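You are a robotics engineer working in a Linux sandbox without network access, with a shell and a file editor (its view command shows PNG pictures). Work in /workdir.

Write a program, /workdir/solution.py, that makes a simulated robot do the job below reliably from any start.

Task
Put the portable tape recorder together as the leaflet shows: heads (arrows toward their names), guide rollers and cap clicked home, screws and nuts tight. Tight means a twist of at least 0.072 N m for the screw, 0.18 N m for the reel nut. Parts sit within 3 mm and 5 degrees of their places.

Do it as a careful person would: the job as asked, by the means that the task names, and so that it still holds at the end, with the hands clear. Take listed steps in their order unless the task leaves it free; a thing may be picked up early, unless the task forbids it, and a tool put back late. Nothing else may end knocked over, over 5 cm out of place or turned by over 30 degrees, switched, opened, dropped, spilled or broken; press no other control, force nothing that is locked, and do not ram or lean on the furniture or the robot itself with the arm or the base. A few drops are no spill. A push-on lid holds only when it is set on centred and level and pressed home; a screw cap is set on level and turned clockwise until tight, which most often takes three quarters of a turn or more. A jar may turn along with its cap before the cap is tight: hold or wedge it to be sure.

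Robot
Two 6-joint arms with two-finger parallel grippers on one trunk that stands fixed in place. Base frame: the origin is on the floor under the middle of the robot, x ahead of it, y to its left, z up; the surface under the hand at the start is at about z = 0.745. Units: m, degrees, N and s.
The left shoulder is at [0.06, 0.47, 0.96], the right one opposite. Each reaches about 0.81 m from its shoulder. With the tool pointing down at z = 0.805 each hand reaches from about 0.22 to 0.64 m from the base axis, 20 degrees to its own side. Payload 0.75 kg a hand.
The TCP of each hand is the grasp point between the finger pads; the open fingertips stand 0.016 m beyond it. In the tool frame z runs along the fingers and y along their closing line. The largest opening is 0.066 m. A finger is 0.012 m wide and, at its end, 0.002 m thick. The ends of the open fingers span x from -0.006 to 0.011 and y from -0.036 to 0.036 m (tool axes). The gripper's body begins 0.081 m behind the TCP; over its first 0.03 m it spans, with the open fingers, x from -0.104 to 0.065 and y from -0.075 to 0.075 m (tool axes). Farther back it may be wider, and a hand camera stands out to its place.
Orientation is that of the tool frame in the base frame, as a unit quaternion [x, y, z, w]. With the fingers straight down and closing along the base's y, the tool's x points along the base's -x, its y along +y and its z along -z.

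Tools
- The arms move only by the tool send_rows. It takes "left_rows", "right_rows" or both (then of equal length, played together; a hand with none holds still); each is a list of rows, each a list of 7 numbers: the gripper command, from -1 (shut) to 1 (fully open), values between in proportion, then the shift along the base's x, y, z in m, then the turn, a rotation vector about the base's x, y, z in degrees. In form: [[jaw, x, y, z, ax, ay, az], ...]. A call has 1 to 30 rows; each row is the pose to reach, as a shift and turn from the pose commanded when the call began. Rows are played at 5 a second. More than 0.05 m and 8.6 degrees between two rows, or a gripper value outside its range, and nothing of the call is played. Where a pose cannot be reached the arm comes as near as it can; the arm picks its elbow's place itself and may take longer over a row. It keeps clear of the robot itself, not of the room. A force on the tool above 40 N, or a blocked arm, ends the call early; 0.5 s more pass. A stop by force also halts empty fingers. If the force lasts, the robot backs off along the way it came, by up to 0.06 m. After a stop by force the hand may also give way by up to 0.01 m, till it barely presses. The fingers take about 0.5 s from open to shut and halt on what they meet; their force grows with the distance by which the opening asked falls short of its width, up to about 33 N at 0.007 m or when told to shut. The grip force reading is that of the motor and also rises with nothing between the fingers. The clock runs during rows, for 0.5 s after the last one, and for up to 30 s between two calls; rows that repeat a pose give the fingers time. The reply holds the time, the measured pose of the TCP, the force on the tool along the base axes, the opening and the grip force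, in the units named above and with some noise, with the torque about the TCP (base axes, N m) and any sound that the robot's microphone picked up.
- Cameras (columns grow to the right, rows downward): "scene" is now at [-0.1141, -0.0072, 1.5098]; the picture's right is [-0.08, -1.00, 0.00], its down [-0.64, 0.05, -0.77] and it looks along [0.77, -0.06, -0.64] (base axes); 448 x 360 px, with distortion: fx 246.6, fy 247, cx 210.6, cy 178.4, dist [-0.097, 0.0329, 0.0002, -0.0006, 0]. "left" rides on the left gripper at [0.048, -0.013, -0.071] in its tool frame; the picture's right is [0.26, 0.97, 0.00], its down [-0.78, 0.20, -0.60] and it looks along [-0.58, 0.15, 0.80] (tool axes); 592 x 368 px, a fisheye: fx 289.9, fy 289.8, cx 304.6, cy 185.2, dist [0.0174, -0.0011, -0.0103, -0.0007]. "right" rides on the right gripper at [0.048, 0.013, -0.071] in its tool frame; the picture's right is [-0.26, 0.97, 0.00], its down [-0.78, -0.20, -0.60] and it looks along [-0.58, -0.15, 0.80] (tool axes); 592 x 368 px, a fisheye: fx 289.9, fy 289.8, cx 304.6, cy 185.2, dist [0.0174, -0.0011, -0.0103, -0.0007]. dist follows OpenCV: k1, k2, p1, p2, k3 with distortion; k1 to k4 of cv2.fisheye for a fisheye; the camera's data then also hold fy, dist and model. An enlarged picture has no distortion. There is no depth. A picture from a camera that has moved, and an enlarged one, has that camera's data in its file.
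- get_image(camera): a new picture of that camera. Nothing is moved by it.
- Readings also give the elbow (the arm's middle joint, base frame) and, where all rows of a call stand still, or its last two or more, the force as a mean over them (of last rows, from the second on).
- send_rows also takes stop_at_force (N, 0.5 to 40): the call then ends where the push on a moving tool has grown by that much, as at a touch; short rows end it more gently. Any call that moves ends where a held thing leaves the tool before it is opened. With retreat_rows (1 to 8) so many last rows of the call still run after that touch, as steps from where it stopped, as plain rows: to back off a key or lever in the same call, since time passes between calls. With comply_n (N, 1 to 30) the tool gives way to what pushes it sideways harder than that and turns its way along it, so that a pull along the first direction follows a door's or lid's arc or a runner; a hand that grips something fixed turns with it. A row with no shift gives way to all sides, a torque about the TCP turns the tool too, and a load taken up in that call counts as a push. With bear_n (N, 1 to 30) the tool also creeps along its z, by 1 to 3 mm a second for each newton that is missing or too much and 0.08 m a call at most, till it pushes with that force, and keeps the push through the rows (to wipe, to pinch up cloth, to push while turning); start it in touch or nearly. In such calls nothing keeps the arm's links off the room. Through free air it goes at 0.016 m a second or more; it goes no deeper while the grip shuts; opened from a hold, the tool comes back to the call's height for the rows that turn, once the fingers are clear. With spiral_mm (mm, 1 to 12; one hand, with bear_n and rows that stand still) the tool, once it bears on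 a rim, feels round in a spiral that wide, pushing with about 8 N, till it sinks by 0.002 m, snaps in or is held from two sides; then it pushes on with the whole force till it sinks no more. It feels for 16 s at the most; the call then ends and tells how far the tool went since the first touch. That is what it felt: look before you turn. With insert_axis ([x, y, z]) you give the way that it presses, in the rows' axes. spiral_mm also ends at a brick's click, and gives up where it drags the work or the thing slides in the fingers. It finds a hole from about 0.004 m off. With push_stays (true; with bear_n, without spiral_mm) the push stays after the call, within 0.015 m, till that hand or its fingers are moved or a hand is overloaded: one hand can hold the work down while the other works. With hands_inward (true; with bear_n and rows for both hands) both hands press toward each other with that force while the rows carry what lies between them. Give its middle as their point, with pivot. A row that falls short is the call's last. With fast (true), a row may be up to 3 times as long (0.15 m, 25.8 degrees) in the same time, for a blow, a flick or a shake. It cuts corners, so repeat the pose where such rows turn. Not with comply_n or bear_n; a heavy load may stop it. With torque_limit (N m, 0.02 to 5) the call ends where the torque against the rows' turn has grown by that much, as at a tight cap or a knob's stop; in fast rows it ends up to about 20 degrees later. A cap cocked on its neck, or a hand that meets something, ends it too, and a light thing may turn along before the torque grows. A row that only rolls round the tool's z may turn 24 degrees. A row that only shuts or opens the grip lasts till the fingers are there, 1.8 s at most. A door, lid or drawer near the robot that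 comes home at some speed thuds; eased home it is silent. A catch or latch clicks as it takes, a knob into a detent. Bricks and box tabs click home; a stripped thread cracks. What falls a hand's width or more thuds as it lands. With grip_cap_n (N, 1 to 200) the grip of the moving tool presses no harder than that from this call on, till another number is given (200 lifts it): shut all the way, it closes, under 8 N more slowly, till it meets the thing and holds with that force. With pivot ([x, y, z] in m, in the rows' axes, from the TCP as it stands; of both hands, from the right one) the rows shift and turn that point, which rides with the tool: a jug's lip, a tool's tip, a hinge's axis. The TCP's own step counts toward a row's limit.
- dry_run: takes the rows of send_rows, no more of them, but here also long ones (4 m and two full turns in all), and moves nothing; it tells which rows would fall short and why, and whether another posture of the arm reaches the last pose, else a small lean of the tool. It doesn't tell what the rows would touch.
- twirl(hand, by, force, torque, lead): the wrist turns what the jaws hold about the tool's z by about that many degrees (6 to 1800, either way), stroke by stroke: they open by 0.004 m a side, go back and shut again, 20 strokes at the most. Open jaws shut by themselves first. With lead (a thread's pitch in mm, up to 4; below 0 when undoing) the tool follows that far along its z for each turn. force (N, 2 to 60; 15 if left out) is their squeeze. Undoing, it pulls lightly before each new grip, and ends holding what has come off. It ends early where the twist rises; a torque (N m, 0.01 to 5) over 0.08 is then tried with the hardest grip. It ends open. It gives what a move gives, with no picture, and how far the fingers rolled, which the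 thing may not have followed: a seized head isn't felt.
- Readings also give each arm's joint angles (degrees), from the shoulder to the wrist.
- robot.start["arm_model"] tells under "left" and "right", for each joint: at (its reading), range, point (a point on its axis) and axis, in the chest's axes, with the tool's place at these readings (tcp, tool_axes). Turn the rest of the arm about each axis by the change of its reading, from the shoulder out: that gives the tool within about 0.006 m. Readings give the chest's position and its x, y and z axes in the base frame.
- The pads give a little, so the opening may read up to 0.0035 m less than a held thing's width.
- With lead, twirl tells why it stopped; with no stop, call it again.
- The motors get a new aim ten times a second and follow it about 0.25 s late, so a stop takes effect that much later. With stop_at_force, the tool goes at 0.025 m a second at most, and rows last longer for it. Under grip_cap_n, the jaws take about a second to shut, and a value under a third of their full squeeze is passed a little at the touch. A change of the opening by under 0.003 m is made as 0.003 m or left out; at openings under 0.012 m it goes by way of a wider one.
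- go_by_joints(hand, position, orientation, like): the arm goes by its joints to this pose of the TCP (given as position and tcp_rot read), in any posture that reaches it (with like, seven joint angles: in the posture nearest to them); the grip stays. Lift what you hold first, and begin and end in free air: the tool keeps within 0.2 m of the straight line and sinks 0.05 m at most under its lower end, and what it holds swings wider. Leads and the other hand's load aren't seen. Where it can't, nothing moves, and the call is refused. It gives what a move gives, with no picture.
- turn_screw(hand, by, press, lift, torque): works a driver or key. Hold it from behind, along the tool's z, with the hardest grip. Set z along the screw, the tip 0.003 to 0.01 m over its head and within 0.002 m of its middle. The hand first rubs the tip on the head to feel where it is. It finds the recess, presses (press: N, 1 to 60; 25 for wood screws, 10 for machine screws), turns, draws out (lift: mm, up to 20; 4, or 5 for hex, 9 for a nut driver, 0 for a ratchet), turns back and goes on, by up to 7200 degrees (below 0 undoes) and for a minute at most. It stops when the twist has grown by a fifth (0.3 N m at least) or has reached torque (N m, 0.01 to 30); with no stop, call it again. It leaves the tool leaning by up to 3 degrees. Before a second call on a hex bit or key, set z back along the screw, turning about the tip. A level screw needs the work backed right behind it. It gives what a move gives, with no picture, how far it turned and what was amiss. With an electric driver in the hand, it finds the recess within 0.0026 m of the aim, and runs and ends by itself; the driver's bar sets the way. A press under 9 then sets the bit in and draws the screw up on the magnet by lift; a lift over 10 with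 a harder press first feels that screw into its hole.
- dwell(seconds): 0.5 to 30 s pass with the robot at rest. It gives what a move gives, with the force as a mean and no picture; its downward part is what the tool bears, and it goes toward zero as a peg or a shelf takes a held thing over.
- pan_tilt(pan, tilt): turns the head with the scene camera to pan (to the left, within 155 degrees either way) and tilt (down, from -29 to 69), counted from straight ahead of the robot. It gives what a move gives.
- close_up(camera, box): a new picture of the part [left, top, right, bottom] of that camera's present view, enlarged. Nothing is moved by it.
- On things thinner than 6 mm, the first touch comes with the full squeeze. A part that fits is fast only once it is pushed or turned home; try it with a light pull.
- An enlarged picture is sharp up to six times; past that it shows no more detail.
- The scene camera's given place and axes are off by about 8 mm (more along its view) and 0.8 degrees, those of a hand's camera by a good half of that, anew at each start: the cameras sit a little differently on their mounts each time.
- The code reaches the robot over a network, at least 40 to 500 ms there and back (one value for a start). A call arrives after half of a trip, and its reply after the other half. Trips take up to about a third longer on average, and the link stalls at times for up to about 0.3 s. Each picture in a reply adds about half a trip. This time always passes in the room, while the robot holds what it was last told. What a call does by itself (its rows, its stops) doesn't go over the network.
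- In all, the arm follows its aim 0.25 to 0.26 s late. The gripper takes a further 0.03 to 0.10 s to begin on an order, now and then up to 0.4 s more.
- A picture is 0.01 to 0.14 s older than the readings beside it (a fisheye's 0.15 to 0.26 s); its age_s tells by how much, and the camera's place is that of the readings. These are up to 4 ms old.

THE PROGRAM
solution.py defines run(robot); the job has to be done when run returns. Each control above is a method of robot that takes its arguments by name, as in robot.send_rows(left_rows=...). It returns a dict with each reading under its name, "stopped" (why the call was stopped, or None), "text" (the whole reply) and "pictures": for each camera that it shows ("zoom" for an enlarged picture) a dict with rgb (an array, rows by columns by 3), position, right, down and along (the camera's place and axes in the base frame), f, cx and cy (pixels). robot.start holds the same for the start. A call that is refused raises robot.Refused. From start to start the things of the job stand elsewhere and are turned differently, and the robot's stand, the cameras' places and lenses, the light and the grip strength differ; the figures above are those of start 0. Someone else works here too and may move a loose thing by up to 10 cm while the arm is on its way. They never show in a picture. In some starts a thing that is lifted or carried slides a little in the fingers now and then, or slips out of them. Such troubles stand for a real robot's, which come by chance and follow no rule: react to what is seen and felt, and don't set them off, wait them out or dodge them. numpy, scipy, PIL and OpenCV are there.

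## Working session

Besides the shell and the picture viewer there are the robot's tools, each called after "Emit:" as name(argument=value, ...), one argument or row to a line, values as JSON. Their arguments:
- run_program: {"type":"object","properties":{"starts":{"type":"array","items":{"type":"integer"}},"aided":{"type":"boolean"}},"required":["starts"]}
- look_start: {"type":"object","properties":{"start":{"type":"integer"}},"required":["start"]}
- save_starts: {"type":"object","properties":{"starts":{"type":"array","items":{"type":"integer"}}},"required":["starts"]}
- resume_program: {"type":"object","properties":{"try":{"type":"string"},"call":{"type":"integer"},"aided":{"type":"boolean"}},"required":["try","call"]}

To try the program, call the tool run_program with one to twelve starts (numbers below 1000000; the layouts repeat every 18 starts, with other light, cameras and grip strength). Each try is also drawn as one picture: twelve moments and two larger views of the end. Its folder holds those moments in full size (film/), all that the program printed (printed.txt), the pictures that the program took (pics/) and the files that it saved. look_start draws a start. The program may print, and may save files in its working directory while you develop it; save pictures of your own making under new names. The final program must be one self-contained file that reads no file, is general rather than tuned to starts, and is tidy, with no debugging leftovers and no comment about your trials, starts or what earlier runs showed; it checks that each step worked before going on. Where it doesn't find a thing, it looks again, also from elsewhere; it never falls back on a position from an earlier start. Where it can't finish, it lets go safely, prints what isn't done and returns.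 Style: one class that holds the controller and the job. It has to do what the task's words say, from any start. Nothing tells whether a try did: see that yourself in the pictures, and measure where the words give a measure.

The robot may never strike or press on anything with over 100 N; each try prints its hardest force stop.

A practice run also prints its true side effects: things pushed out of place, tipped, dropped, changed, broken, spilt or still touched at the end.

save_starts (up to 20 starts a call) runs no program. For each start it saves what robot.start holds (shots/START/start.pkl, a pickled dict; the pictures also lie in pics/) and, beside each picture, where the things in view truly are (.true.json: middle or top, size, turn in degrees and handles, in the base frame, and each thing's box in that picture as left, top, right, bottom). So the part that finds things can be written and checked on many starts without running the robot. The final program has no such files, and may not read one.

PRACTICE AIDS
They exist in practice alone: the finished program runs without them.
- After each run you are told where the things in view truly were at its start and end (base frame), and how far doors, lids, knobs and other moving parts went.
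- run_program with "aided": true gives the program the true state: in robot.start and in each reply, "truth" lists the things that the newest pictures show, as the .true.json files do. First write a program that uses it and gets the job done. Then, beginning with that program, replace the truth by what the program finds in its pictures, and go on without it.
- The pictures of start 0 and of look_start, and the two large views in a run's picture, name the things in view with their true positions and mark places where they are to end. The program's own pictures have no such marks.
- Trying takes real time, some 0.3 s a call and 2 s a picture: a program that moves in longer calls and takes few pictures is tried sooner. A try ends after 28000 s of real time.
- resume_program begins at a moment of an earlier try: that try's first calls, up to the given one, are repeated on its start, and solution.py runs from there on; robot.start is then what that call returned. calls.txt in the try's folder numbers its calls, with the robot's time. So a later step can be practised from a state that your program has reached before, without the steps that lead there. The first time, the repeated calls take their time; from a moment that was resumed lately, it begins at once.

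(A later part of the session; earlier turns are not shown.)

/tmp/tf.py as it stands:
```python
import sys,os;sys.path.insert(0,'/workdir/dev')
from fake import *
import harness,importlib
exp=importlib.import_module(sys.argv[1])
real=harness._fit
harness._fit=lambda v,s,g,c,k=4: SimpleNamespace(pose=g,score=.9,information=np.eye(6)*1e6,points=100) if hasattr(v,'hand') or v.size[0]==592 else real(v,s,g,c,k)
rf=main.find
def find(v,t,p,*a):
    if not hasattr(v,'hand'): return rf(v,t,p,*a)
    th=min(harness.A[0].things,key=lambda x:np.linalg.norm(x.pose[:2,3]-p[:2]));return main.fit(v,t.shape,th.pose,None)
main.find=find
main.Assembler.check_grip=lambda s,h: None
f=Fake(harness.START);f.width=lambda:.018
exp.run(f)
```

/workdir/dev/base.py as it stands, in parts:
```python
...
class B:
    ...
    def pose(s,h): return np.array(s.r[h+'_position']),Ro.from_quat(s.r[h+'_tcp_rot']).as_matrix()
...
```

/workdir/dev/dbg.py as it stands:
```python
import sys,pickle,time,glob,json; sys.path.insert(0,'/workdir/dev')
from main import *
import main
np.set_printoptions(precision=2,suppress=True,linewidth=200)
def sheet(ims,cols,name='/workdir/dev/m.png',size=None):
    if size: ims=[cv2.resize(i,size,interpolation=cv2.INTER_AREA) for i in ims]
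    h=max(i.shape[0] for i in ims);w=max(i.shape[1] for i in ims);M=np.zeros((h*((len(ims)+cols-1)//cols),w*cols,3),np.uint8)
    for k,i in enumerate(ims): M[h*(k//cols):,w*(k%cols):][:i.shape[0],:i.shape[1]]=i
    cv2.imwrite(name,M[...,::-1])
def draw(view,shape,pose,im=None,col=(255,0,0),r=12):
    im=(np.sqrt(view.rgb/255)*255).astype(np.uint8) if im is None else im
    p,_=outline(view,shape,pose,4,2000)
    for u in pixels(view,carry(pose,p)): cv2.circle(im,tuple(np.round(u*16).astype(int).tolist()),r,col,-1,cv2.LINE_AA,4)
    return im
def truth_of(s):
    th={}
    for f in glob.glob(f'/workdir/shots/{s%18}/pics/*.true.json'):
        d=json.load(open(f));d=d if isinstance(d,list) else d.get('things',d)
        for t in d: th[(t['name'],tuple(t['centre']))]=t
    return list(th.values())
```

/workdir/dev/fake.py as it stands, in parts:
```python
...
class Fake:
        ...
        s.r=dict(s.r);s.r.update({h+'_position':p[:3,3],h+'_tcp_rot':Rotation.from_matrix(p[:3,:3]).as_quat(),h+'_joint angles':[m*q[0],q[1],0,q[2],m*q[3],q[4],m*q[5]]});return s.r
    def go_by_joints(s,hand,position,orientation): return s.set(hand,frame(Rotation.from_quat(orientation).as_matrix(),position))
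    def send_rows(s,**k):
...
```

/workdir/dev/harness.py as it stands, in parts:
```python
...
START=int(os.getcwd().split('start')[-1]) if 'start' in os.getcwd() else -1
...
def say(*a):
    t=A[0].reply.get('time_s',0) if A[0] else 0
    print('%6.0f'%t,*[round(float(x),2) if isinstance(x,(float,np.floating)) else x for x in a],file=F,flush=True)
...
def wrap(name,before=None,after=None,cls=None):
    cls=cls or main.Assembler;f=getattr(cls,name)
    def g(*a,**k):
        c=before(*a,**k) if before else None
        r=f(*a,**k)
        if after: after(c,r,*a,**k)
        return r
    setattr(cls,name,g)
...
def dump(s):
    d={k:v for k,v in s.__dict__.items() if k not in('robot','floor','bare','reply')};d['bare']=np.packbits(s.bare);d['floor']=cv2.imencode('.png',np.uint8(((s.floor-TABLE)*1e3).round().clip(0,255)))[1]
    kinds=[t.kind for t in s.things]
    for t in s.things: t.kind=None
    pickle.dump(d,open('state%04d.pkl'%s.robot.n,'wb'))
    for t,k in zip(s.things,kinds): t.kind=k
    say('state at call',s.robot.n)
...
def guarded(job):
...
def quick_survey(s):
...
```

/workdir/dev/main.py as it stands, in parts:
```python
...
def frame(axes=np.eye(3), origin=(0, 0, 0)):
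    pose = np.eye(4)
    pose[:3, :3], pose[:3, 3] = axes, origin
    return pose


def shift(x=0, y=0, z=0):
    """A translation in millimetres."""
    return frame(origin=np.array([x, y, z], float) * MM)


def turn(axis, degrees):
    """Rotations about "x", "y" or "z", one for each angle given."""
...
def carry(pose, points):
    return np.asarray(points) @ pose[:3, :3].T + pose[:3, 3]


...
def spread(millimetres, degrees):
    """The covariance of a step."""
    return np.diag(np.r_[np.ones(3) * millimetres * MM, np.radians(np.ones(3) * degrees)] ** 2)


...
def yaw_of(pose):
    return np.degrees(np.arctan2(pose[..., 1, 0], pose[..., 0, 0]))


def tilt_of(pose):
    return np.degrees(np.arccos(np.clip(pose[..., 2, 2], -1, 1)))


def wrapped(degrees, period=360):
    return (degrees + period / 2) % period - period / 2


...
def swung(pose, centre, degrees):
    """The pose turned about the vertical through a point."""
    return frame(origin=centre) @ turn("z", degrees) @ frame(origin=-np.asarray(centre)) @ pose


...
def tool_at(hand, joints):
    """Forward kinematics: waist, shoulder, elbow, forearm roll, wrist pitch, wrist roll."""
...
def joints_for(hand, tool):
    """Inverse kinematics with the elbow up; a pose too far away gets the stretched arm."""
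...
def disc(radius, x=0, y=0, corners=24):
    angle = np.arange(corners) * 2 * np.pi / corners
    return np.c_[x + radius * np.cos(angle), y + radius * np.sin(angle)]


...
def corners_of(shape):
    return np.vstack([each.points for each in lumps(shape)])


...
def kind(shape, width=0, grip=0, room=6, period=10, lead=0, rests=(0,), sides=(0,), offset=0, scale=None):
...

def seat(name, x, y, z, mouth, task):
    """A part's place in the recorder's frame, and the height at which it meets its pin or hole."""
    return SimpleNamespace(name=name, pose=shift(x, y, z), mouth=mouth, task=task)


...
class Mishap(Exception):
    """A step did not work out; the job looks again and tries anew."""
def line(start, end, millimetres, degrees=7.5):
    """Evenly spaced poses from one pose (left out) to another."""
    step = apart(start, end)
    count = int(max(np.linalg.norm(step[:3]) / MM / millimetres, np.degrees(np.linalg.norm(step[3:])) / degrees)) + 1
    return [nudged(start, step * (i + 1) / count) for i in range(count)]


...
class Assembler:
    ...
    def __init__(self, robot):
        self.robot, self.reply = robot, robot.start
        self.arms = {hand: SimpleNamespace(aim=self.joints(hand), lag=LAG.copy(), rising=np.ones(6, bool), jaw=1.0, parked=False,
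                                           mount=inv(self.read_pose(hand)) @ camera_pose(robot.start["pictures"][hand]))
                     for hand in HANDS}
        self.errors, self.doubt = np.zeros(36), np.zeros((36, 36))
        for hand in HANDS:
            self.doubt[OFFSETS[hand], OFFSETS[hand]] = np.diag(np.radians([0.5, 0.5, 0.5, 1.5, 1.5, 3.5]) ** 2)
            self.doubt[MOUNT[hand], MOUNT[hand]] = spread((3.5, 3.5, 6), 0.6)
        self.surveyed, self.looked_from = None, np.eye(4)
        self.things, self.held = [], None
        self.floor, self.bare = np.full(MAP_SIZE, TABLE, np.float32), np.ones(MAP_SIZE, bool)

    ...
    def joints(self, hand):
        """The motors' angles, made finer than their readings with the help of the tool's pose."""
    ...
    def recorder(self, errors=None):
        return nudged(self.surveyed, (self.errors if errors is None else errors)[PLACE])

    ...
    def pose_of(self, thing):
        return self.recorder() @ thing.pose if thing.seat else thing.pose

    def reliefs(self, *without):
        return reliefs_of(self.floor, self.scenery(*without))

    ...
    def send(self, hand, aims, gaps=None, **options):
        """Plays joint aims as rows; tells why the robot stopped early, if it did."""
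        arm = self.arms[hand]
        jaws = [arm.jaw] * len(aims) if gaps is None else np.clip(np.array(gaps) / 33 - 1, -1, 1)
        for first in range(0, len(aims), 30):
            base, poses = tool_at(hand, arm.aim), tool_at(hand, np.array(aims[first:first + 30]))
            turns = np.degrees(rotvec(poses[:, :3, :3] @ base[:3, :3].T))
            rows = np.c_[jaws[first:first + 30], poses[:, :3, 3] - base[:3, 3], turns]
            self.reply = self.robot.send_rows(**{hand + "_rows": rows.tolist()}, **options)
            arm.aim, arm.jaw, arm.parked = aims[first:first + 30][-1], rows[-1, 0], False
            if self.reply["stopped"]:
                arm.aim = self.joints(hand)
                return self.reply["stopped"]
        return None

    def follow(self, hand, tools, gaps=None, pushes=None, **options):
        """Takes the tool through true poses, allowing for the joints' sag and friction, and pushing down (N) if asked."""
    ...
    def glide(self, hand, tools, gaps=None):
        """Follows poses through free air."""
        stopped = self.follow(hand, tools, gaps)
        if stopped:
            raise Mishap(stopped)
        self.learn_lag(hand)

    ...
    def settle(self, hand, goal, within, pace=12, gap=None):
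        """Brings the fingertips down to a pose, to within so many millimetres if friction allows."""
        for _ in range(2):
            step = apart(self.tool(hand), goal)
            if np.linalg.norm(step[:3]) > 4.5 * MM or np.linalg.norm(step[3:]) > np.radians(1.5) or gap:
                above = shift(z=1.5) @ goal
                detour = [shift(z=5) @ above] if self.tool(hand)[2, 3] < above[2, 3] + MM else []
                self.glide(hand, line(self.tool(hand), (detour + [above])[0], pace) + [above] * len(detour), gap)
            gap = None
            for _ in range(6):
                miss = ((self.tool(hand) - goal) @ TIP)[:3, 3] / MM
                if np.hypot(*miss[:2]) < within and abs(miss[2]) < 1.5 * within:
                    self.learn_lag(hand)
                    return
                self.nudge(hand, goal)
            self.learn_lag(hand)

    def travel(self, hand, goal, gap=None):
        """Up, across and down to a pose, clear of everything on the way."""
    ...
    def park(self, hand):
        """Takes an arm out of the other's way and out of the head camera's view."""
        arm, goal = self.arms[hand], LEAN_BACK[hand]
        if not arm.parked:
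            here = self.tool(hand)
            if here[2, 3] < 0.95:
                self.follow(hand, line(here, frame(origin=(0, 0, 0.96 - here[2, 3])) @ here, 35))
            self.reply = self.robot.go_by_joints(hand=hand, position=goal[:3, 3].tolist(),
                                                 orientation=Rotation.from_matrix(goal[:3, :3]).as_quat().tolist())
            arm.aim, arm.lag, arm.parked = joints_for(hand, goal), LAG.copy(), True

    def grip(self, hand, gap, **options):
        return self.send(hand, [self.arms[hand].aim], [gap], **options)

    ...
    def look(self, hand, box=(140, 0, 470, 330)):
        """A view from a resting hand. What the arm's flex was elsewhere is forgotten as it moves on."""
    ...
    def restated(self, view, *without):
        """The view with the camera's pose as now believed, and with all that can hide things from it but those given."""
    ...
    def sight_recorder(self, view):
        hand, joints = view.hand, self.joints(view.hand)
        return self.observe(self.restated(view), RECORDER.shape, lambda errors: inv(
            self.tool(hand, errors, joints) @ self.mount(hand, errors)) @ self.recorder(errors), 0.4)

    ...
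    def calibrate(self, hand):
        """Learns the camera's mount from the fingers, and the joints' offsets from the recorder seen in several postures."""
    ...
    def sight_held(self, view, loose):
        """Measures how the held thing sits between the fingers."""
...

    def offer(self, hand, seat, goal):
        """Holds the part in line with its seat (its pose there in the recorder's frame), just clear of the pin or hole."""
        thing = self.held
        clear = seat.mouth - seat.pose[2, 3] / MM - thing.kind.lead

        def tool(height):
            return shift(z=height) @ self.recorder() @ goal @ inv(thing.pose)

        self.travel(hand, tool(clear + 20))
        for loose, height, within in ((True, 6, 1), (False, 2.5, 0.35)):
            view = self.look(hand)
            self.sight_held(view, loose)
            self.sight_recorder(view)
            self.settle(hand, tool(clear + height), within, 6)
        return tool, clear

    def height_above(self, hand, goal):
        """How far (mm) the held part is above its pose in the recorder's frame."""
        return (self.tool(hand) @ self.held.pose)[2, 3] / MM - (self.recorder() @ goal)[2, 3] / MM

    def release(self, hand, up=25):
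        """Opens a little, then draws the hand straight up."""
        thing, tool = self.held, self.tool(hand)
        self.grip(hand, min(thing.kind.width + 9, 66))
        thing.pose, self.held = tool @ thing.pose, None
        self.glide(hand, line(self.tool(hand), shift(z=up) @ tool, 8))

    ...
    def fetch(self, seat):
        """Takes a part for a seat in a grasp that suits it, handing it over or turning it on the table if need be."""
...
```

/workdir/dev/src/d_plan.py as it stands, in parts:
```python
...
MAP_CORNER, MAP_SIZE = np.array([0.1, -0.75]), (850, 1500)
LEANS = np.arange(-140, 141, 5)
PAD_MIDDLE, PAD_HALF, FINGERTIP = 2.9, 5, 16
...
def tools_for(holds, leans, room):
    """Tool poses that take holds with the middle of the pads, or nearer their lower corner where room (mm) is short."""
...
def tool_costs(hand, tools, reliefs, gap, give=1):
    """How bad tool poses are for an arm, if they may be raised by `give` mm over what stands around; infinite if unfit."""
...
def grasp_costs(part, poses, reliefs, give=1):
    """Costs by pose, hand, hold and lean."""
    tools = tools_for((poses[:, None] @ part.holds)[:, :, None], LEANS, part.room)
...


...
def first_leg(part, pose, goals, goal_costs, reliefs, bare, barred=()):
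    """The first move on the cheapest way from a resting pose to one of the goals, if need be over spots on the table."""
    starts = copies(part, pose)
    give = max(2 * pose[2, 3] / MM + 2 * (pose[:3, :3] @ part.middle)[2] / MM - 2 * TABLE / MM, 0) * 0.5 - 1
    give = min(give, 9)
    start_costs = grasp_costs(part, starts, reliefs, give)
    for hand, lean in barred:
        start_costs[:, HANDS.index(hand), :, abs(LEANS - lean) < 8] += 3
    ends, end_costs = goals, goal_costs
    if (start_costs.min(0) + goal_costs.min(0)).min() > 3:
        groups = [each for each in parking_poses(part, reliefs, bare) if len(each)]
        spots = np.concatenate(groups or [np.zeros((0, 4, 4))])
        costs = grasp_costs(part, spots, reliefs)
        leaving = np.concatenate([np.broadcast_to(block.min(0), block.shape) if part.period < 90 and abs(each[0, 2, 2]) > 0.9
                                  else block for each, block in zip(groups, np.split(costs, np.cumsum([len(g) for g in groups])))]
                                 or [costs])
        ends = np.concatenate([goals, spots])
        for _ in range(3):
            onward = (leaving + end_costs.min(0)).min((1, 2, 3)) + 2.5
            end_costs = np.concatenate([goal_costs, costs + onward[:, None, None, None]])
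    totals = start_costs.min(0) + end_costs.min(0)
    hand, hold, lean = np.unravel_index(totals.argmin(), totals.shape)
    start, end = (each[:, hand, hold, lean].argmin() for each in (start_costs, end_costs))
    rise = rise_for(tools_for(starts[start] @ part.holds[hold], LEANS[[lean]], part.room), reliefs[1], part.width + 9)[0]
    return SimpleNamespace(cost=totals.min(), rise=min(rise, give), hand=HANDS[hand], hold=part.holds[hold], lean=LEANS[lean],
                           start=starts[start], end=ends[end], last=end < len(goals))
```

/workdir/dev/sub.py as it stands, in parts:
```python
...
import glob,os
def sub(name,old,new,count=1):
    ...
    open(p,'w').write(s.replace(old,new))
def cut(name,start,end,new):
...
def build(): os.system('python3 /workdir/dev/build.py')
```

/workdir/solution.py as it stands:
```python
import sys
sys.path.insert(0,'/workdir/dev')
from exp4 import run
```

```bash
cd /workdir/dev; cat > /tmp/ed.py <<'EOF'
import sys;sys.path.insert(0,'/workdir/dev')
from sub import *
cut('b_shapes','def seat(name',None,'''def seat(name, x, y, z, mouth, rest=0, task="set"):
    """A part's place in the recorder's frame, the height at which it meets its pin or hole, and how far above its
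    place it stops until it is pressed or screwed home."""
    return SimpleNamespace(name=name, pose=shift(x, y, z), mouth=mouth, rest=rest, task=task)


LEAFLET = [
    seat("erase head", -52, -60, 8, 8, 5, "click"), seat("record head", -18, -60, 8, 8, 5, "click"),
    seat("playback head", 16, -60, 8, 8, 5, "click"), seat("head cover", -18, -60, 0, 31),
    seat("screw", -82, -60, 19, 34, 10.5, "screw"), seat("screw", 46, -60, 19, 34, 10.5, "screw"),
    seat("capstan sleeve", 85, -57, 0, 22), seat("pinch roller", 85, -81, 0, 24),
    seat("roller cap", 85, -81, 16, 24, 4, "click"),
    seat("guide roller", -126, -50, 0, 17.3, 5, "click"), seat("guide roller", 126, -50, 0, 17.3, 5, "click"),
    seat("reel table", -72, 42, 0, 36.5), seat("reel table", 72, 42, 0, 36.5),
    seat("empty reel", -72, 42, 14, 36.5), seat("empty reel", 72, 42, 14, 36.5),
    seat("reel nut", -72, 42, 25, 36.5, 5.5, "screw"), seat("reel nut", 72, 42, 25, 36.5, 5.5, "screw"),
]
''')
open('/workdir/dev/src/d_plan.py','a').write('''

def best_stroke(part, pose, reliefs, penalty, anywhere):
    """The hand, grasp and turn (degrees) that turn a fitted part best, with a penalty for each of the TURNS."""
    costs = grasp_costs(part, pose @ turn("z", np.arange(0, 360, 10)), reliefs)
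    back, forth = (np.maximum.accumulate([np.roll(costs, -way * step, 0) for step in range(25)]) for way in (-1, 1))
    totals = np.concatenate([back[:0:-1], forth])[:, :36 if anywhere else 1] + penalty[:, None, None, None, None]
    by, start, hand, hold, lean = np.unravel_index(totals.argmin(), totals.shape)
    return SimpleNamespace(cost=totals.min(), hand=HANDS[hand], by=TURNS[by],
                           grasp=tools_for(turn("z", 10 * start) @ part.holds[hold], LEANS[lean], part.room))
''')
sub('d_plan','LEANS = np.arange(-140, 141, 5)','LEANS, TURNS = np.arange(-140, 141, 5), np.arange(-240, 241, 10)')
sub('d_plan','''    give = max(2 * pose[2, 3] / MM + 2 * (pose[:3, :3] @ part.middle)[2] / MM - 2 * TABLE / MM, 0) * 0.5 - 1
    give = min(give, 9)
''','''    give = min(np.ptp(carry(pose, corners_of(part.shape))[:, 2]) / MM / 2 - 1, 9)
''')
sub('e_robot','''            if self.reply["stopped"]:
                arm.aim = self.joints(hand)
                return self.reply["stopped"]
        return None
''','''            self.snapped |= "snap" in self.reply["text"]
            stopped = self.reply["stopped"]
            if stopped:
                self.swing_to(hand, self.joints(hand) + arm.lag.mean(0), like=list(self.reply[hand + "_joint angles"]))
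                return stopped
        return None

    def swing_to(self, hand, aim, **options):
        """Gives an arm a new aim by its joints, whatever it was told before."""
        pose, self.arms[hand].aim = tool_at(hand, aim), aim
        try:
            self.reply = self.robot.go_by_joints(hand=hand, position=pose[:3, 3].tolist(),
                                                 orientation=Rotation.from_matrix(pose[:3, :3]).as_quat().tolist(), **options)
        except self.robot.Refused:
            self.arms[hand].aim = self.joints(hand) + self.arms[hand].lag.mean(0)
''')
cut('e_robot','            self.reply = self.robot.go_by_joints(hand=hand, position=goal','    def grip(','''            self.swing_to(hand, joints_for(hand, goal))
            arm.lag, arm.parked = LAG.copy(), True

''')
sub('e_robot','self.things, self.held = [], None','self.things, self.held, self.snapped = [], None, False')
sub('e_robot','''                if np.hypot(*miss[:2]) < within and abs(miss[2]) < 1.5 * within:''','''                if np.hypot(*miss[:2]) < within and abs(miss[2]) < max(1.5 * within, 1.2):''')
cut('e_robot','    def offer(','    def height_above','''    def offer(self, hand, seat, tool):
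        """Holds the part in line with its seat, just clear of the pin or hole."""
        clear = seat.mouth - seat.pose[2, 3] / MM - self.held.kind.lead
        self.travel(hand, tool(clear + 20))
        for loose, height, within in ((True, 7, 1), (False, 3, 0.5)):
            view = self.look(hand)
            self.sight_held(view, loose)
            self.sight_recorder(view)
            self.settle(hand, tool(clear + height), within, 6)

''')
open('/workdir/dev/src/f_job.py','w').write('''
    # ---- fitting

    def slide(self, hand, tool, goal, rest):
        """Lowers the held part till it is `rest` mm over its goal. Where it catches, it circles under a light push."""
        radii = [1.2, 2.2, 3]
        while (height := self.height_above(hand, goal)) > rest + 1:
            self.follow(hand, line(tool(height), tool(max(height - 5, rest - 3)), 2))
            now = self.height_above(hand, goal)
            if now > max(height - 1.5, rest + 1):
                if not radii:
                    return False
                circle = disc(radii.pop(0), corners=8)
                self.follow(hand, [shift(*spot) @ tool(now - 1) for spot in (*circle / 2, *circle, (0, 0))], pushes=[3] * 17)
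        return True

    def press(self, hand, most):
        """Pushes straight down ever harder, till a snap is heard."""
        self.snapped = False
        for push in np.linspace(10, most, 5):
            if self.follow(hand, [self.tool(hand)] * 3, pushes=push - np.array([4, 2, 0])) or self.snapped:
                break
        self.follow(hand, [self.tool(hand)] * 2)
        return self.snapped

    def swing(self, hand, seat, by, drop=0, push=0):
        """Turns the gripped part about its seat's axis."""
        start, centre = self.tool(hand), (self.recorder() @ seat.pose)[:3, 3]
        shares = np.linspace(0, 1, int(abs(by) / 8) + 3)[1:]
        self.follow(hand, [shift(z=-drop * share) @ swung(start, centre, by * share) for share in shares], pushes=[push] * len(shares))

    def inspect(self, hand, thing):
        """Measures how a part sits on its seat."""
        view = self.look(hand)
        self.sight_recorder(view)
        guess = frame(origin=(*thing.seat.pose[:2, 3], thing.pose[2, 3])) @ turn("z", yaw_of(thing.pose))
        loose = 0.5 if thing.name != "head cover" else 1.5
        found = fit(self.restated(view, thing), thing.kind.shape, self.recorder() @ guess, spread((loose, loose, 2), (2, 2, 5)), 3)
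        thing.pose = inv(self.recorder()) @ found.pose
        return found.score

    def height_of(self, thing):
        return (thing.pose - thing.seat.pose)[2, 3] / MM

    def upright(self, thing):
        """The pose in the world that a fitted part has when it stands straight on its seat."""
        return self.recorder() @ thing.seat.pose @ shift(z=self.height_of(thing)) @ turn("z", yaw_of(thing.pose))

    def insert(self, seat):
        """Fetches a part and slides it onto its seat as far as it goes freely."""
        hand, goal = self.fetch(seat)
        thing = self.held

        def tool(height):
            return shift(z=height) @ self.recorder() @ goal @ inv(thing.pose)

        for _ in range(4):
            self.offer(hand, seat, tool)
            if self.slide(hand, tool, goal, seat.rest):
                break
        else:
            raise Mishap(f"the {seat.name} does not go onto its place")
        thing.done = seat.task == "set"
        if seat.task == "screw":
            self.swing(hand, seat, -50, 1, 4)
        elif seat.task == "click" and thing.kind.period < 360:
            thing.done = self.press(hand, 25)
        self.follow(hand, [self.tool(hand)])
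        self.release(hand)
        thing.pose, thing.seat = inv(self.recorder()) @ thing.pose, seat
        self.inspect(hand, thing)
        return thing

    def clasp(self, thing, stroke):
        """Grips a fitted part."""
        hand, wide = stroke.hand, thing.kind.width + 9
        self.travel(hand, shift(z=22) @ self.upright(thing) @ stroke.grasp, wide)
        self.inspect(hand, thing)
        self.settle(hand, shift(z=8) @ self.upright(thing) @ stroke.grasp, 0.8)
        self.settle(hand, self.upright(thing) @ stroke.grasp, 0.7, 4)
        self.grip(hand, 0)

    def unclasp(self, hand, thing):
        self.grip(hand, thing.kind.width + 9)
        self.glide(hand, line(self.tool(hand), shift(z=22) @ self.tool(hand), 8))
        self.inspect(hand, thing)

    def aim_head(self, thing):
        """Turns a head's arrow toward its name, or as far that way as the hand can; once there, presses it home."""
        left = abs(wrapped(yaw_of(thing.pose) + TURNS))
        stroke = best_stroke(thing.kind, self.upright(thing), self.reliefs(thing), left / 40 + 2 * (left > 7) + abs(TURNS) / 500, False)
        if not np.isfinite(stroke.cost):
            raise Mishap(f"the {thing.name} cannot be turned")
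        self.clasp(thing, stroke)
        left = wrapped(yaw_of(thing.pose) + stroke.by)
        by = stroke.by - left * (abs(left) < 12)
        self.swing(stroke.hand, thing.seat, by, 0, 2)
        thing.pose = thing.pose @ turn("z", by)
        if abs(left) < 12 and not thing.done:
            thing.done = self.press(stroke.hand, 26)
            thing.pose[2, 3] -= thing.done * self.height_of(thing) * MM
        self.unclasp(stroke.hand, thing)

    def push_home(self, thing):
        """Presses on a part from above with the fingertips."""
        gap = 14 if thing.name == "guide roller" else 0
        top = shift(z=corners_of(thing.kind.shape)[:, 2].max() / MM)
        grasps = tools_for((top @ turn("z", np.arange(0, 360, 10)))[:, None], LEANS, 0.01).reshape(-1, 4, 4)
        costs = np.array([tool_costs(hand, shift(z=2) @ self.upright(thing) @ grasps, self.reliefs(), gap) for hand in HANDS])
        hand, grasp = HANDS[costs.min(1).argmin()], grasps[costs.min(0).argmin()]
        self.travel(hand, shift(z=20) @ self.upright(thing) @ grasp, 40)
        self.inspect(hand, thing)
        self.settle(hand, shift(z=4) @ self.upright(thing) @ grasp, 0.8, gap=gap or 1)
        self.follow(hand, line(self.tool(hand), shift(z=-2) @ self.upright(thing) @ grasp, 2))
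        thing.done |= self.press(hand, 37)
        thing.pose[2, 3] -= thing.done * self.height_of(thing) * MM
        self.glide(hand, line(self.tool(hand), shift(z=22) @ self.tool(hand), 8))
        self.grip(hand, 40)
        self.inspect(hand, thing)

    def click(self, thing):
        """Sees that a part is clicked home, and a head's arrow points at its name."""
        head, pressed = thing.kind.period == 360, False
        for _ in range(7):
            askew = abs(wrapped(yaw_of(thing.pose))) if head else 0
            if thing.done and askew < 2.5:
                return
            if askew > (2.5 if thing.done else 10) or head and not (pressed or thing.done):
                self.aim_head(thing)
                pressed = abs(wrapped(yaw_of(thing.pose))) < 10
            else:
                self.push_home(thing)
                pressed = False
        raise Mishap(f"the {thing.name} does not click home")
''')
build()
EOF
python3 /tmp/ed.py
cat > exp5.py <<'EOF'
from harness import *
import harness
def off(s,hand):
    t=s.held;P=inv(s.recorder())@s.tool(hand)@t.pose;return (P[:3,3]-CUR[0].pose[:3,3])*1e3,round(float(tilt_of(P)),1)
CUR=[None]
def _f(c,r,s,hand,tools,gaps=None,pushes=None,**k):
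    who=traceback.extract_stack()[-3].name
    if who in('slide','press','swing'):
        say('   ',who,len(tools),'push',None if pushes is None else round(float(pushes[-1])),*(off(s,hand) if s.held else [((inv(s.recorder())@s.tool(hand)@TIP)[:3,3]-CUR[0].pose[:3,3])*1e3]),'F',np.round(s.reply[hand+'_ft_force']),'M',s.reply[hand+'_moment'])
def _i(c,r,s,hand,t):
    say('  INSPECT',t.name,r,(t.pose-t.seat.pose)[:3,3]*1e3,'yaw',yaw_of(t.pose),'tilt',tilt_of(t.pose),'truth',[(np.round((carry(inv(TR[0]),x['centre'])-t.seat.pose[:3,3]-t.kind.middle)*1e3,1).tolist(),x['yaw'],x['tilt']) for x in s.reply.get('truth',[]) if x['name']==t.name and x['centre'][2]>.81])
    draw(VIEW[0],t.kind.shape,s.pose_of(t),VIEW[0].im,(0,255,0),9)
TR=[None]
def strokes(s,thing,n):
    st=best_stroke(thing.kind,s.upright(thing),s.reliefs(thing),np.where(TURNS<0,200/abs(TURNS+.01),np.inf),True);hand=st.hand
    T=s.upright(thing)@st.grasp;say('STROKE',hand,st.by,st.cost,'tilt',180-tilt_of(T))
    s.clasp(thing,st);y0=yaw_of(thing.pose);wide=thing.kind.width+12;still=0;h0=s.height_of(thing)
    for i in range(n):
        T=s.tool(hand);c=(s.recorder()@thing.seat.pose)[:3,3];ms=[]
        for k in range(3):
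            s.swing(hand,thing.seat,st.by/3,0.3,3);t=s.tool(hand);ms.append(np.dot(s.reply[hand+'_moment'],t[:3,2]))
        say('  stroke',i,'dz',(s.tool(hand)-T)[2,3]*1e3,'Mtool',np.array(ms))
        s.grip(hand,wide);E=s.tool(hand)
        s.glide(hand,[shift(z=min(j+1,4)*2)@swung(E,c,-st.by*a) for j,a in enumerate(np.linspace(0,1,int(-st.by/8)+2)[1:])])
        s.inspect(hand,thing);thing.pose=frame(origin=thing.pose[:3,3])@turn('z',y0)
        if i%3==0: dump(s)
        still=still+1 if s.height_of(thing)<1.2 else 0
        if still>2+300/-st.by: break
        s.settle(hand,s.upright(thing)@st.grasp,1,4);s.grip(hand,0)
    s.unclasp(hand,thing)
SETS={0:[3,4],1:[11,13,15],2:[6,7,8,9],3:[0,1]}
def job(s):
    wrap('follow',None,_f);wrap('inspect',None,_i)
    quick_survey(s);TR[0]=s.surveyed.copy()
    for h in HANDS: s.calibrate(h)
    for i in SETS[START//18%4]:
        seat=CUR[0]=LEAFLET[i];say('=====',seat.name);dump(s)
        thing=s.insert(seat);dump(s)
        if seat.task=='click': s.click(thing)
        if seat.task=='screw': strokes(s,thing,14)
run=guarded(job)
EOF
sed -i 's/def go_by_joints(s,hand,position,orientation)/def go_by_joints(s,hand,position,orientation,like=None)/' fake.py
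sed -i 's/s.r\[h+._width.\]=(R/s.r["text"]="snap";&/' fake.py
sed -i 's/exp4/exp5/' ../solution.py; cat ../solution.py
for n in 5 23 41 59; do mkdir -p /tmp/f_start$n; cd /tmp/f_start$n; python3 /tmp/tf.py exp5; grep -E "=====|TAKE|STROKE|Error|Mishap|File|end" log.txt | cut -c1-170; done
```

```text
import sys
sys.path.insert(0,'/workdir/dev')
from exp5 import run
    43 ===== head cover
    43 TAKE head cover left lean 5 cost 0.19 rise 0.0 last True end [0.46 0.07 0.81] -90 0
    93 ===== screw
    93 TAKE screw left lean 80 cost 3.43 rise 0.0 last False end [0.45 0.29 0.75] 45 81
   122 TAKE screw left lean 40 cost 0.93 rise 0.0 last True end [0.46 0.13 0.83] -80 0
   180 STROKE left -240 0.98 tilt 5.0
   522 end [ 0.  0. -0.  0. -0. -0.] [ 0. -0. -0.  0.  0.  0.] [ 0. -0. -0.  0.  0.  0.] [-0. -0. -0.  0. -0. -0.] [ 0.  0. -0.  0.  0.  0.] cpu 29.71
    43 ===== reel table
    43 TAKE reel table left lean 20 cost 0.29 rise 0.0 last True end [0.56 0.12 0.81] -50 0
    87 ===== empty reel
    87 TAKE empty reel left lean 15 cost 0.09 rise 0.0 last True end [0.56 0.12 0.83] 20 0
   132 ===== reel nut
   132 TAKE reel nut left lean 20 cost 0.28 rise 0.0 last True end [0.56 0.12 0.84] 170 0
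   190 STROKE left -110 2.19 tilt 30.0
   331 end [ 0.  0.  0.  0. -0. -0.] [ 0. -0. -0.  0.  0.  0.] [ 0. -0. -0.  0.  0.  0.] [-0. -0. -0.  0. -0. -0.] [0. 0. 0. 0. 0. 0.] cpu 29.35
    43 ===== capstan sleeve
    43 TAKE capstan sleeve right lean 15 cost 0.09 rise 0.0 last True end [ 0.46 -0.04  0.81] 30 0
   106 ===== pinch roller
   106 TAKE pinch roller right lean 10 cost 0.02 rise 0.0 last True end [ 0.44 -0.04  0.81] -150 0
   141 ===== roller cap
   141 TAKE roller cap right lean 10 cost 0.02 rise 0.0 last True end [ 0.44 -0.04  0.83] 50 0
   205 ===== guide roller
   205 TAKE guide roller left lean -5 cost 0.0 rise 0.0 last True end [0.47 0.18 0.81] -90 0
   262 end [-0.  0.  0.  0. -0. -0.] [ 0. -0. -0.  0.  0.  0.] [ 0. -0.  0.  0.  0.  0.] [-0. -0. -0.  0. -0. -0.] [ 0.  0. -0.  0.  0. -0.] cpu 28.87
    43 ===== erase head
  File "/workdir/dev/harness.py", line 89, in run
  File "/workdir/dev/exp5.py", line 38, in job
  File "/workdir/dev/main.py", line 1359, in insert
  File "/workdir/dev/main.py", line 1303, in fetch
    raise Mishap(f"there is no way to bring the {seat.name} to its place")
main.Mishap: there is no way to bring the erase head to its place
    43 end [ 0.  0.  0.  0.  0. -0.] [ 0. -0. -0.  0.  0.  0.] [ 0. -0. -0.  0.  0.  0.] [-0. -0. -0.  0. -0. -0.] [0. 0. 0. 0. 0. 0.] cpu 22.12
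```

```bash
cd /workdir/dev; sed -i 's/3:\[0,1\]}/3:[1,2]}/' exp5.py; python3 -c "
from dbg import *
for s in range(18):
    t=[t for t in truth_of(s) if 'tape' in t['name']][0];print(s,t['centre'][:2],t['yaw'],end=' | ')
"
```

```text
0 [0.585, -0.114] -91.0 | 1 [0.547, 0.007] -87.0 | 2 [0.514, -0.05] -90.0 | 3 [0.54, -0.064] -81.0 | 4 [0.644, -0.066] 75.0 | 5 [0.515, 0.05] -90.0 | 6 [0.59, -0.037] -92.0 | 7 [0.514, -0.05] -90.0 | 8 [0.535, 0.024] -90.0 | 9 [0.564, -0.054] -86.0 | 10 [0.665, 0.1] -94.0 | 11 [0.509, -0.003] -91.0 | 12 [0.578, -0.031] -77.0 | 13 [0.52, 0.018] -93.0 | 14 [0.58, 0.069] -93.0 | 15 [0.529, 0.069] -91.0 | 16 [0.51, -0.068] -90.0 | 17 [0.531, -0.011] -93.0 | 
```

Emit:
run_program(
  starts=[5,23,41,59,6,24,42,60],
  aided=true,
)

```text
start 5: the program ran to its end; ended at 215 s after 121 calls; force stops 0; side effects: none; picture: runs/021_start5/film.png
truly, at the start (base frame, m): portable tape recorder middle [0.515, 0.05, 0.798], turned -90.0 degrees; head cover middle [0.36, -0.007, 0.762], turned -89.0 degrees; reel table middle [0.393, 0.313, 0.752], turned 175.0 degrees; empty reel middle [0.682, 0.363, 0.75], turned -66.0 degrees; reel table middle [0.356, -0.251, 0.752], turned 171.0 degrees; empty reel middle [0.549, -0.207, 0.75], turned 145.0 degrees; capstan sleeve middle [0.342, -0.138, 0.755], turned 36.0 degrees; pinch roller middle [0.43, -0.186, 0.753], turned 171.0 degrees; erase head middle [0.328, 0.106, 0.754], turned -154.0 degrees; record head middle [0.515, 0.281, 0.754], turned 165.0 degrees; playback head middle [0.427, 0.46, 0.754], turned -93.0 degrees; screw middle [0.351, -0.105, 0.748], turned -116.0 degrees; screw middle [0.298, 0.059, 0.748], turned -85.0 degrees; guide roller middle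 [0.493, 0.45, 0.754], turned 150.0 degrees; guide roller middle [0.263, -0.291, 0.754], turned -76.0 degrees; roller cap middle [0.245, -0.04, 0.751], turned 43.0 degrees
truly, at the end (base frame, m): portable tape recorder middle [0.515, 0.05, 0.798], turned -90.0 degrees; head cover middle [0.46, 0.069, 0.832], turned -90.0 degrees; reel table middle [0.393, 0.313, 0.752], turned 175.0 degrees; empty reel middle [0.682, 0.363, 0.75], turned -66.0 degrees; reel table middle [0.356, -0.251, 0.752], turned 171.0 degrees; empty reel middle [0.549, -0.207, 0.75], turned 145.0 degrees; capstan sleeve middle [0.342, -0.138, 0.755], turned 36.0 degrees; pinch roller middle [0.43, -0.186, 0.753], turned 171.0 degrees; erase head middle [0.328, 0.106, 0.754], turned -154.0 degrees; record head middle [0.515, 0.281, 0.754], turned 165.0 degrees; playback head middle [0.427, 0.46, 0.754], turned -93.0 degrees; screw middle [0.351, -0.105, 0.748], turned -116.0 degrees; screw middle [0.298, 0.059, 0.748], turned -85.0 degrees; guide roller middle [0.493, 0.45, 0.754], turned 150.0 degrees; guide roller middle [0.263, -0.291, 0.754], turned -76.0 degrees; roller cap middle [0.245, -0.04, 0.751], turned 43.0 degrees

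start 23: the program ran to its end; ended at 496 s after 355 calls; force stops 0; side effects: none; picture: runs/021_start23/film.png
truly, at the start (base frame, m): portable tape recorder middle [0.515, 0.05, 0.798], turned -90.0 degrees; head cover middle [0.36, -0.007, 0.762], turned -89.0 degrees; reel table middle [0.393, 0.313, 0.752], turned 175.0 degrees; empty reel middle [0.682, 0.363, 0.75], turned -66.0 degrees; reel table middle [0.356, -0.251, 0.752], turned 171.0 degrees; empty reel middle [0.549, -0.207, 0.75], turned 145.0 degrees; capstan sleeve middle [0.342, -0.138, 0.755], turned 36.0 degrees; pinch roller middle [0.43, -0.186, 0.753], turned 171.0 degrees; erase head middle [0.328, 0.106, 0.754], turned -154.0 degrees; record head middle [0.515, 0.281, 0.754], turned 165.0 degrees; playback head middle [0.427, 0.46, 0.754], turned -93.0 degrees; screw middle [0.351, -0.105, 0.748], turned -116.0 degrees; screw middle [0.298, 0.059, 0.748], turned -85.0 degrees; guide roller middle [0.493, 0.45, 0.754], turned 150.0 degrees; guide roller middle [0.263, -0.291, 0.754], turned -76.0 degrees; roller cap middle [0.245, -0.04, 0.751], turned 43.0 degrees
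truly, at the end (base frame, m): portable tape recorder middle [0.515, 0.05, 0.798], turned -90.0 degrees; head cover middle [0.36, -0.007, 0.762], turned -89.0 degrees; reel table middle [0.562, 0.122, 0.822], turned -103.0 degrees; empty reel middle [0.563, 0.122, 0.834], turned -72.0 degrees; reel table middle [0.356, -0.251, 0.752], turned 171.0 degrees; empty reel middle [0.549, -0.207, 0.75], turned 145.0 degrees; capstan sleeve middle [0.342, -0.138, 0.755], turned 36.0 degrees; pinch roller middle [0.43, -0.186, 0.753], turned 171.0 degrees; erase head middle [0.328, 0.106, 0.754], turned -154.0 degrees; record head middle [0.515, 0.281, 0.754], turned 165.0 degrees; playback head middle [0.427, 0.46, 0.754], turned -93.0 degrees; screw middle [0.351, -0.105, 0.748], turned -116.0 degrees; screw middle [0.298, 0.059, 0.748], turned -85.0 degrees; guide roller middle [0.493, 0.45, 0.754], turned 150.0 degrees; guide roller middle [0.263, -0.291, 0.754], turned -76.0 degrees; roller cap middle [0.245, -0.04, 0.751], turned 43.0 degrees

start 41: the program ran to its end; ended at 391 s after 295 calls; force stops 0; side effects: none; picture: runs/021_start41/film.png
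truly, at the start (base frame, m): portable tape recorder middle [0.515, 0.05, 0.798], turned -90.0 degrees; head cover middle [0.36, -0.007, 0.762], turned -89.0 degrees; reel table middle [0.393, 0.313, 0.752], turned 175.0 degrees; empty reel middle [0.682, 0.363, 0.75], turned -66.0 degrees; reel table middle [0.356, -0.251, 0.752], turned 171.0 degrees; empty reel middle [0.549, -0.207, 0.75], turned 145.0 degrees; capstan sleeve middle [0.342, -0.138, 0.755], turned 36.0 degrees; pinch roller middle [0.43, -0.186, 0.753], turned 171.0 degrees; erase head middle [0.328, 0.106, 0.754], turned -154.0 degrees; record head middle [0.515, 0.281, 0.754], turned 165.0 degrees; playback head middle [0.427, 0.46, 0.754], turned -93.0 degrees; screw middle [0.351, -0.105, 0.748], turned -116.0 degrees; screw middle [0.298, 0.059, 0.748], turned -85.0 degrees; guide roller middle [0.493, 0.45, 0.754], turned 150.0 degrees; guide roller middle [0.263, -0.291, 0.754], turned -76.0 degrees; roller cap middle [0.245, -0.04, 0.751], turned 43.0 degrees
truly, at the end (base frame, m): portable tape recorder middle [0.514, 0.05, 0.798], turned -90.0 degrees; head cover middle [0.36, -0.007, 0.762], turned -89.0 degrees; reel table middle [0.393, 0.313, 0.752], turned 175.0 degrees; empty reel middle [0.682, 0.363, 0.75], turned -66.0 degrees; reel table middle [0.356, -0.251, 0.752], turned 171.0 degrees; empty reel middle [0.549, -0.207, 0.75], turned 145.0 degrees; capstan sleeve middle [0.463, -0.035, 0.825], turned -31.0 degrees; pinch roller middle [0.439, -0.035, 0.823], turned -151.0 degrees; erase head middle [0.328, 0.106, 0.754], turned -154.0 degrees; record head middle [0.515, 0.281, 0.754], turned 165.0 degrees; playback head middle [0.427, 0.46, 0.754], turned -93.0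 degrees; screw middle [0.351, -0.105, 0.748], turned -116.0 degrees; screw middle [0.298, 0.059, 0.748], turned -85.0 degrees; guide roller middle [0.47, 0.176, 0.824], turned 114.0 degrees; guide roller middle [0.263, -0.291, 0.754], turned -76.0 degrees; roller cap middle [0.439, -0.035, 0.837], turned 73.0 degrees

start 59: the program ran to its end; ended at 90 s after 28 calls; force stops 0; side effects: none; picture: runs/021_start59/film.png
truly, at the start (base frame, m): portable tape recorder middle [0.515, 0.05, 0.798], turned -90.0 degrees; head cover middle [0.36, -0.007, 0.762], turned -89.0 degrees; reel table middle [0.393, 0.313, 0.752], turned 175.0 degrees; empty reel middle [0.682, 0.363, 0.75], turned -66.0 degrees; reel table middle [0.356, -0.251, 0.752], turned 171.0 degrees; empty reel middle [0.549, -0.207, 0.75], turned 145.0 degrees; capstan sleeve middle [0.342, -0.138, 0.755], turned 36.0 degrees; pinch roller middle [0.43, -0.186, 0.753], turned 171.0 degrees; erase head middle [0.328, 0.106, 0.754], turned -154.0 degrees; record head middle [0.515, 0.281, 0.754], turned 165.0 degrees; playback head middle [0.427, 0.46, 0.754], turned -93.0 degrees; screw middle [0.351, -0.105, 0.748], turned -116.0 degrees; screw middle [0.298, 0.059, 0.748], turned -85.0 degrees; guide roller middle [0.493, 0.45, 0.754], turned 150.0 degrees; guide roller middle [0.263, -0.291, 0.754], turned -76.0 degrees; roller cap middle [0.245, -0.04, 0.751], turned 43.0 degrees
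truly, at the end (base frame, m): portable tape recorder middle [0.515, 0.05, 0.798], turned -90.0 degrees; head cover middle [0.36, -0.007, 0.762], turned -89.0 degrees; reel table middle [0.393, 0.313, 0.752], turned 175.0 degrees; empty reel middle [0.682, 0.363, 0.75], turned -66.0 degrees; reel table middle [0.356, -0.251, 0.752], turned 171.0 degrees; empty reel middle [0.549, -0.207, 0.75], turned 145.0 degrees; capstan sleeve middle [0.342, -0.138, 0.755], turned 36.0 degrees; pinch roller middle [0.43, -0.186, 0.753], turned 171.0 degrees; erase head middle [0.328, 0.106, 0.754], turned -154.0 degrees; record head middle [0.515, 0.281, 0.754], turned 165.0 degrees; playback head middle [0.427, 0.46, 0.754], turned -93.0 degrees; screw middle [0.298, 0.059, 0.748], turned -85.0 degrees; guide roller middle [0.493, 0.45, 0.754], turned 150.0 degrees; guide roller middle [0.263, -0.291, 0.754], turned -76.0 degrees; roller cap middle [0.245, -0.04, 0.751], turned 43.0 degrees; reel nut middle [0.399, 0.234, 0.752], turned 97.0 degrees

start 6: the program ran to its end; ended at 483 s after 292 calls; force stops 0; side effects: none; picture: runs/021_start6/film.png
truly, at the start (base frame, m): portable tape recorder middle [0.59, -0.037, 0.798], turned -92.0 degrees; head cover middle [0.394, -0.112, 0.762], turned -94.0 degrees; reel table middle [0.476, 0.232, 0.752], turned 15.0 degrees; empty reel middle [0.639, 0.263, 0.75], turned -51.0 degrees; reel table middle [0.408, -0.303, 0.752], turned -143.0 degrees; empty reel middle [0.6, -0.301, 0.75], turned 16.0 degrees; capstan sleeve middle [0.298, 0.041, 0.755], turned -81.0 degrees; pinch roller middle [0.433, 0.066, 0.753], turned 6.0 degrees; erase head middle [0.449, 0.012, 0.754], turned 16.0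 degrees; record head middle [0.407, 0.255, 0.754], turned -123.0 degrees; playback head middle [0.396, 0.201, 0.754], turned 162.0 degrees; screw middle [0.298, -0.003, 0.748], turned 159.0 degrees; screw middle [0.305, 0.08, 0.748], turned 131.0 degrees; guide roller middle [0.438, 0.115, 0.754], turned -75.0 degrees; guide roller middle [0.455, -0.381, 0.754], turned -174.0 degrees; roller cap middle [0.347, 0.374, 0.751], turned -36.0 degrees
truly, at the end (base frame, m): portable tape recorder middle [0.59, -0.036, 0.798], turned -92.0 degrees; head cover middle [0.535, -0.016, 0.832], turned -92.0 degrees; reel table middle [0.476, 0.232, 0.752], turned 15.0 degrees; empty reel middle [0.639, 0.263, 0.75], turned -51.0 degrees; reel table middle [0.408, -0.303, 0.752], turned -143.0 degrees; empty reel middle [0.6, -0.301, 0.75], turned 16.0 degrees; capstan sleeve middle [0.298, 0.041, 0.755], turned -81.0 degrees; pinch roller middle [0.433, 0.066, 0.753], turned 6.0 degrees; erase head middle [0.449, 0.012, 0.754], turned 16.0 degrees; record head middle [0.407, 0.255, 0.754], turned -123.0 degrees; playback head middle [0.396, 0.201, 0.754], turned 162.0 degrees; screw middle [0.538, 0.047, 0.845], turned -111.0 degrees; screw middle [0.305, 0.08, 0.748], turned 131.0 degrees; guide roller middle [0.438, 0.115, 0.754], turned -75.0 degrees; guide roller middle [0.455, -0.381, 0.754], turned -174.0 degrees; roller cap middle [0.347, 0.374, 0.751], turned -36.0 degrees

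start 24: the program ran to its end; ended at 282 s after 149 calls; force stops 0; side effects: none; picture: runs/021_start24/film.png
truly, at the start (base frame, m): portable tape recorder middle [0.59, -0.037, 0.798], turned -92.0 degrees; head cover middle [0.394, -0.112, 0.762], turned -94.0 degrees; reel table middle [0.476, 0.233, 0.752], turned 15.0 degrees; empty reel middle [0.638, 0.264, 0.75], turned -51.0 degrees; reel table middle [0.408, -0.303, 0.752], turned -143.0 degrees; empty reel middle [0.6, -0.301, 0.75], turned 16.0 degrees; capstan sleeve middle [0.298, 0.041, 0.755], turned -81.0 degrees; pinch roller middle [0.432, 0.066, 0.753], turned 6.0 degrees; erase head middle [0.449, 0.012, 0.754], turned 16.0 degrees; record head middle [0.407, 0.255, 0.754], turned -123.0 degrees; playback head middle [0.396, 0.201, 0.754], turned 162.0 degrees; screw middle [0.298, -0.003, 0.748], turned 159.0 degrees; screw middle [0.305, 0.08, 0.748], turned 131.0 degrees; guide roller middle [0.438, 0.115, 0.754], turned -75.0 degrees; guide roller middle [0.455, -0.381, 0.754], turned -174.0 degrees; roller cap middle [0.347, 0.374, 0.751], turned -36.0 degrees
truly, at the end (base frame, m): portable tape recorder middle [0.59, -0.037, 0.798], turned -92.0 degrees; head cover middle [0.394, -0.112, 0.762], turned -94.0 degrees; reel table middle [0.64, 0.034, 0.822], turned 83.0 degrees; empty reel middle [0.64, 0.034, 0.834], turned -102.0 degrees; reel table middle [0.408, -0.303, 0.752], turned -143.0 degrees; empty reel middle [0.6, -0.301, 0.75], turned 16.0 degrees; capstan sleeve middle [0.298, 0.041, 0.755], turned -81.0 degrees; pinch roller middle [0.432, 0.066, 0.753], turned 6.0 degrees; erase head middle [0.449, 0.012, 0.754], turned 16.0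 degrees; record head middle [0.407, 0.255, 0.754], turned -123.0 degrees; playback head middle [0.396, 0.201, 0.754], turned 162.0 degrees; screw middle [0.298, -0.003, 0.748], turned 159.0 degrees; screw middle [0.305, 0.08, 0.748], turned 131.0 degrees; guide roller middle [0.438, 0.115, 0.754], turned -75.0 degrees; guide roller middle [0.455, -0.381, 0.754], turned -174.0 degrees; roller cap middle [0.347, 0.374, 0.751], turned -36.0 degrees

start 42: the program ran to its end; ended at 293 s after 213 calls; force stops 0; side effects: rec pinch is still touched; picture: runs/021_start42/film.png
truly, at the start (base frame, m): portable tape recorder middle [0.59, -0.037, 0.798], turned -92.0 degrees; head cover middle [0.394, -0.112, 0.762], turned -94.0 degrees; reel table middle [0.476, 0.233, 0.752], turned 15.0 degrees; empty reel middle [0.638, 0.264, 0.75], turned -51.0 degrees; reel table middle [0.408, -0.303, 0.752], turned -143.0 degrees; empty reel middle [0.6, -0.301, 0.75], turned 16.0 degrees; capstan sleeve middle [0.298, 0.041, 0.755], turned -81.0 degrees; pinch roller middle [0.432, 0.066, 0.753], turned 6.0 degrees; erase head middle [0.449, 0.012, 0.754], turned 16.0 degrees; record head middle [0.407, 0.255, 0.754], turned -123.0 degrees; playback head middle [0.396, 0.201, 0.754], turned 162.0 degrees; screw middle [0.298, -0.003, 0.748], turned 159.0 degrees; screw middle [0.305, 0.08, 0.748], turned 131.0 degrees; guide roller middle [0.438, 0.115, 0.754], turned -75.0 degrees; guide roller middle [0.455, -0.381, 0.754], turned -174.0 degrees; roller cap middle [0.347, 0.374, 0.751], turned -36.0 degrees
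truly, at the end (base frame, m): portable tape recorder middle [0.59, -0.037, 0.798], turned -92.0 degrees; head cover middle [0.394, -0.112, 0.762], turned -94.0 degrees; reel table middle [0.476, 0.233, 0.752], turned 15.0 degrees; empty reel middle [0.638, 0.264, 0.75], turned -51.0 degrees; reel table middle [0.408, -0.303, 0.752], turned -143.0 degrees; empty reel middle [0.6, -0.301, 0.75], turned 16.0 degrees; capstan sleeve middle [0.536, -0.12, 0.825], turned -65.0 degrees; pinch roller middle [0.508, -0.116, 0.847], turned -37.0 degrees; erase head middle [0.449, 0.012, 0.754], turned 16.0 degrees; record head middle [0.407, 0.255, 0.754], turned -123.0 degrees; playback head middle [0.396, 0.201, 0.754], turned 162.0 degrees; screw middle [0.298, -0.003, 0.748], turned 159.0 degrees; screw middle [0.305, 0.08, 0.748], turned 131.0 degrees; guide roller middle [0.438, 0.115, 0.754], turned -75.0 degrees; guide roller middle [0.455, -0.381, 0.754], turned -174.0 degrees; roller cap middle [0.347, 0.374, 0.751], turned -36.0 degrees

start 60: the program ran to its end; ended at 610 s after 390 calls; force stops 4, the hardest at 46 N; side effects: none; picture: runs/021_start60/film.png
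truly, at the start (base frame, m): portable tape recorder middle [0.59, -0.037, 0.798], turned -92.0 degrees; head cover middle [0.394, -0.112, 0.762], turned -94.0 degrees; reel table middle [0.476, 0.233, 0.752], turned 15.0 degrees; empty reel middle [0.638, 0.264, 0.75], turned -51.0 degrees; reel table middle [0.408, -0.303, 0.752], turned -143.0 degrees; empty reel middle [0.6, -0.301, 0.75], turned 16.0 degrees; capstan sleeve middle [0.298, 0.041, 0.755], turned -81.0 degrees; pinch roller middle [0.432, 0.066, 0.753], turned 6.0 degrees; erase head middle [0.449, 0.012, 0.754], turned 16.0 degrees; record head middle [0.407, 0.255, 0.754], turned -123.0 degrees; playback head middle [0.396, 0.201, 0.754], turned 162.0 degrees; screw middle [0.298, -0.003, 0.748], turned 159.0 degrees; screw middle [0.305, 0.08, 0.748], turned 131.0 degrees; guide roller middle [0.438, 0.115, 0.754], turned -75.0 degrees; guide roller middle [0.455, -0.381, 0.754], turned -174.0 degrees; roller cap middle [0.347, 0.374, 0.751], turned -36.0 degrees
truly, at the end (base frame, m): portable tape recorder middle [0.59, -0.037, 0.798], turned -92.0 degrees; head cover middle [0.394, -0.112, 0.762], turned -94.0 degrees; reel table middle [0.476, 0.233, 0.752], turned 15.0 degrees; empty reel middle [0.638, 0.264, 0.75], turned -51.0 degrees; reel table middle [0.408, -0.303, 0.752], turned -143.0 degrees; empty reel middle [0.6, -0.301, 0.75], turned 16.0 degrees; capstan sleeve middle [0.298, 0.041, 0.755], turned -81.0 degrees; pinch roller middle [0.432, 0.066, 0.753], turned 6.0 degrees; erase head middle [0.449, 0.012, 0.754], turned 16.0 degrees; record head middle [0.536, -0.017, 0.83], turned -93.0 degrees; playback head middle [0.497, -0.042, 0.824], turned -22.0 degrees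; screw middle [0.298, -0.003, 0.748], turned 159.0 degrees; screw middle [0.305, 0.08, 0.748], turned 131.0 degrees; guide roller middle [0.438, 0.115, 0.754], turned -75.0 degrees; guide roller middle [0.455, -0.381, 0.754], turned -174.0 degrees; roller cap middle [0.347, 0.374, 0.751], turned -36.0 degrees
```

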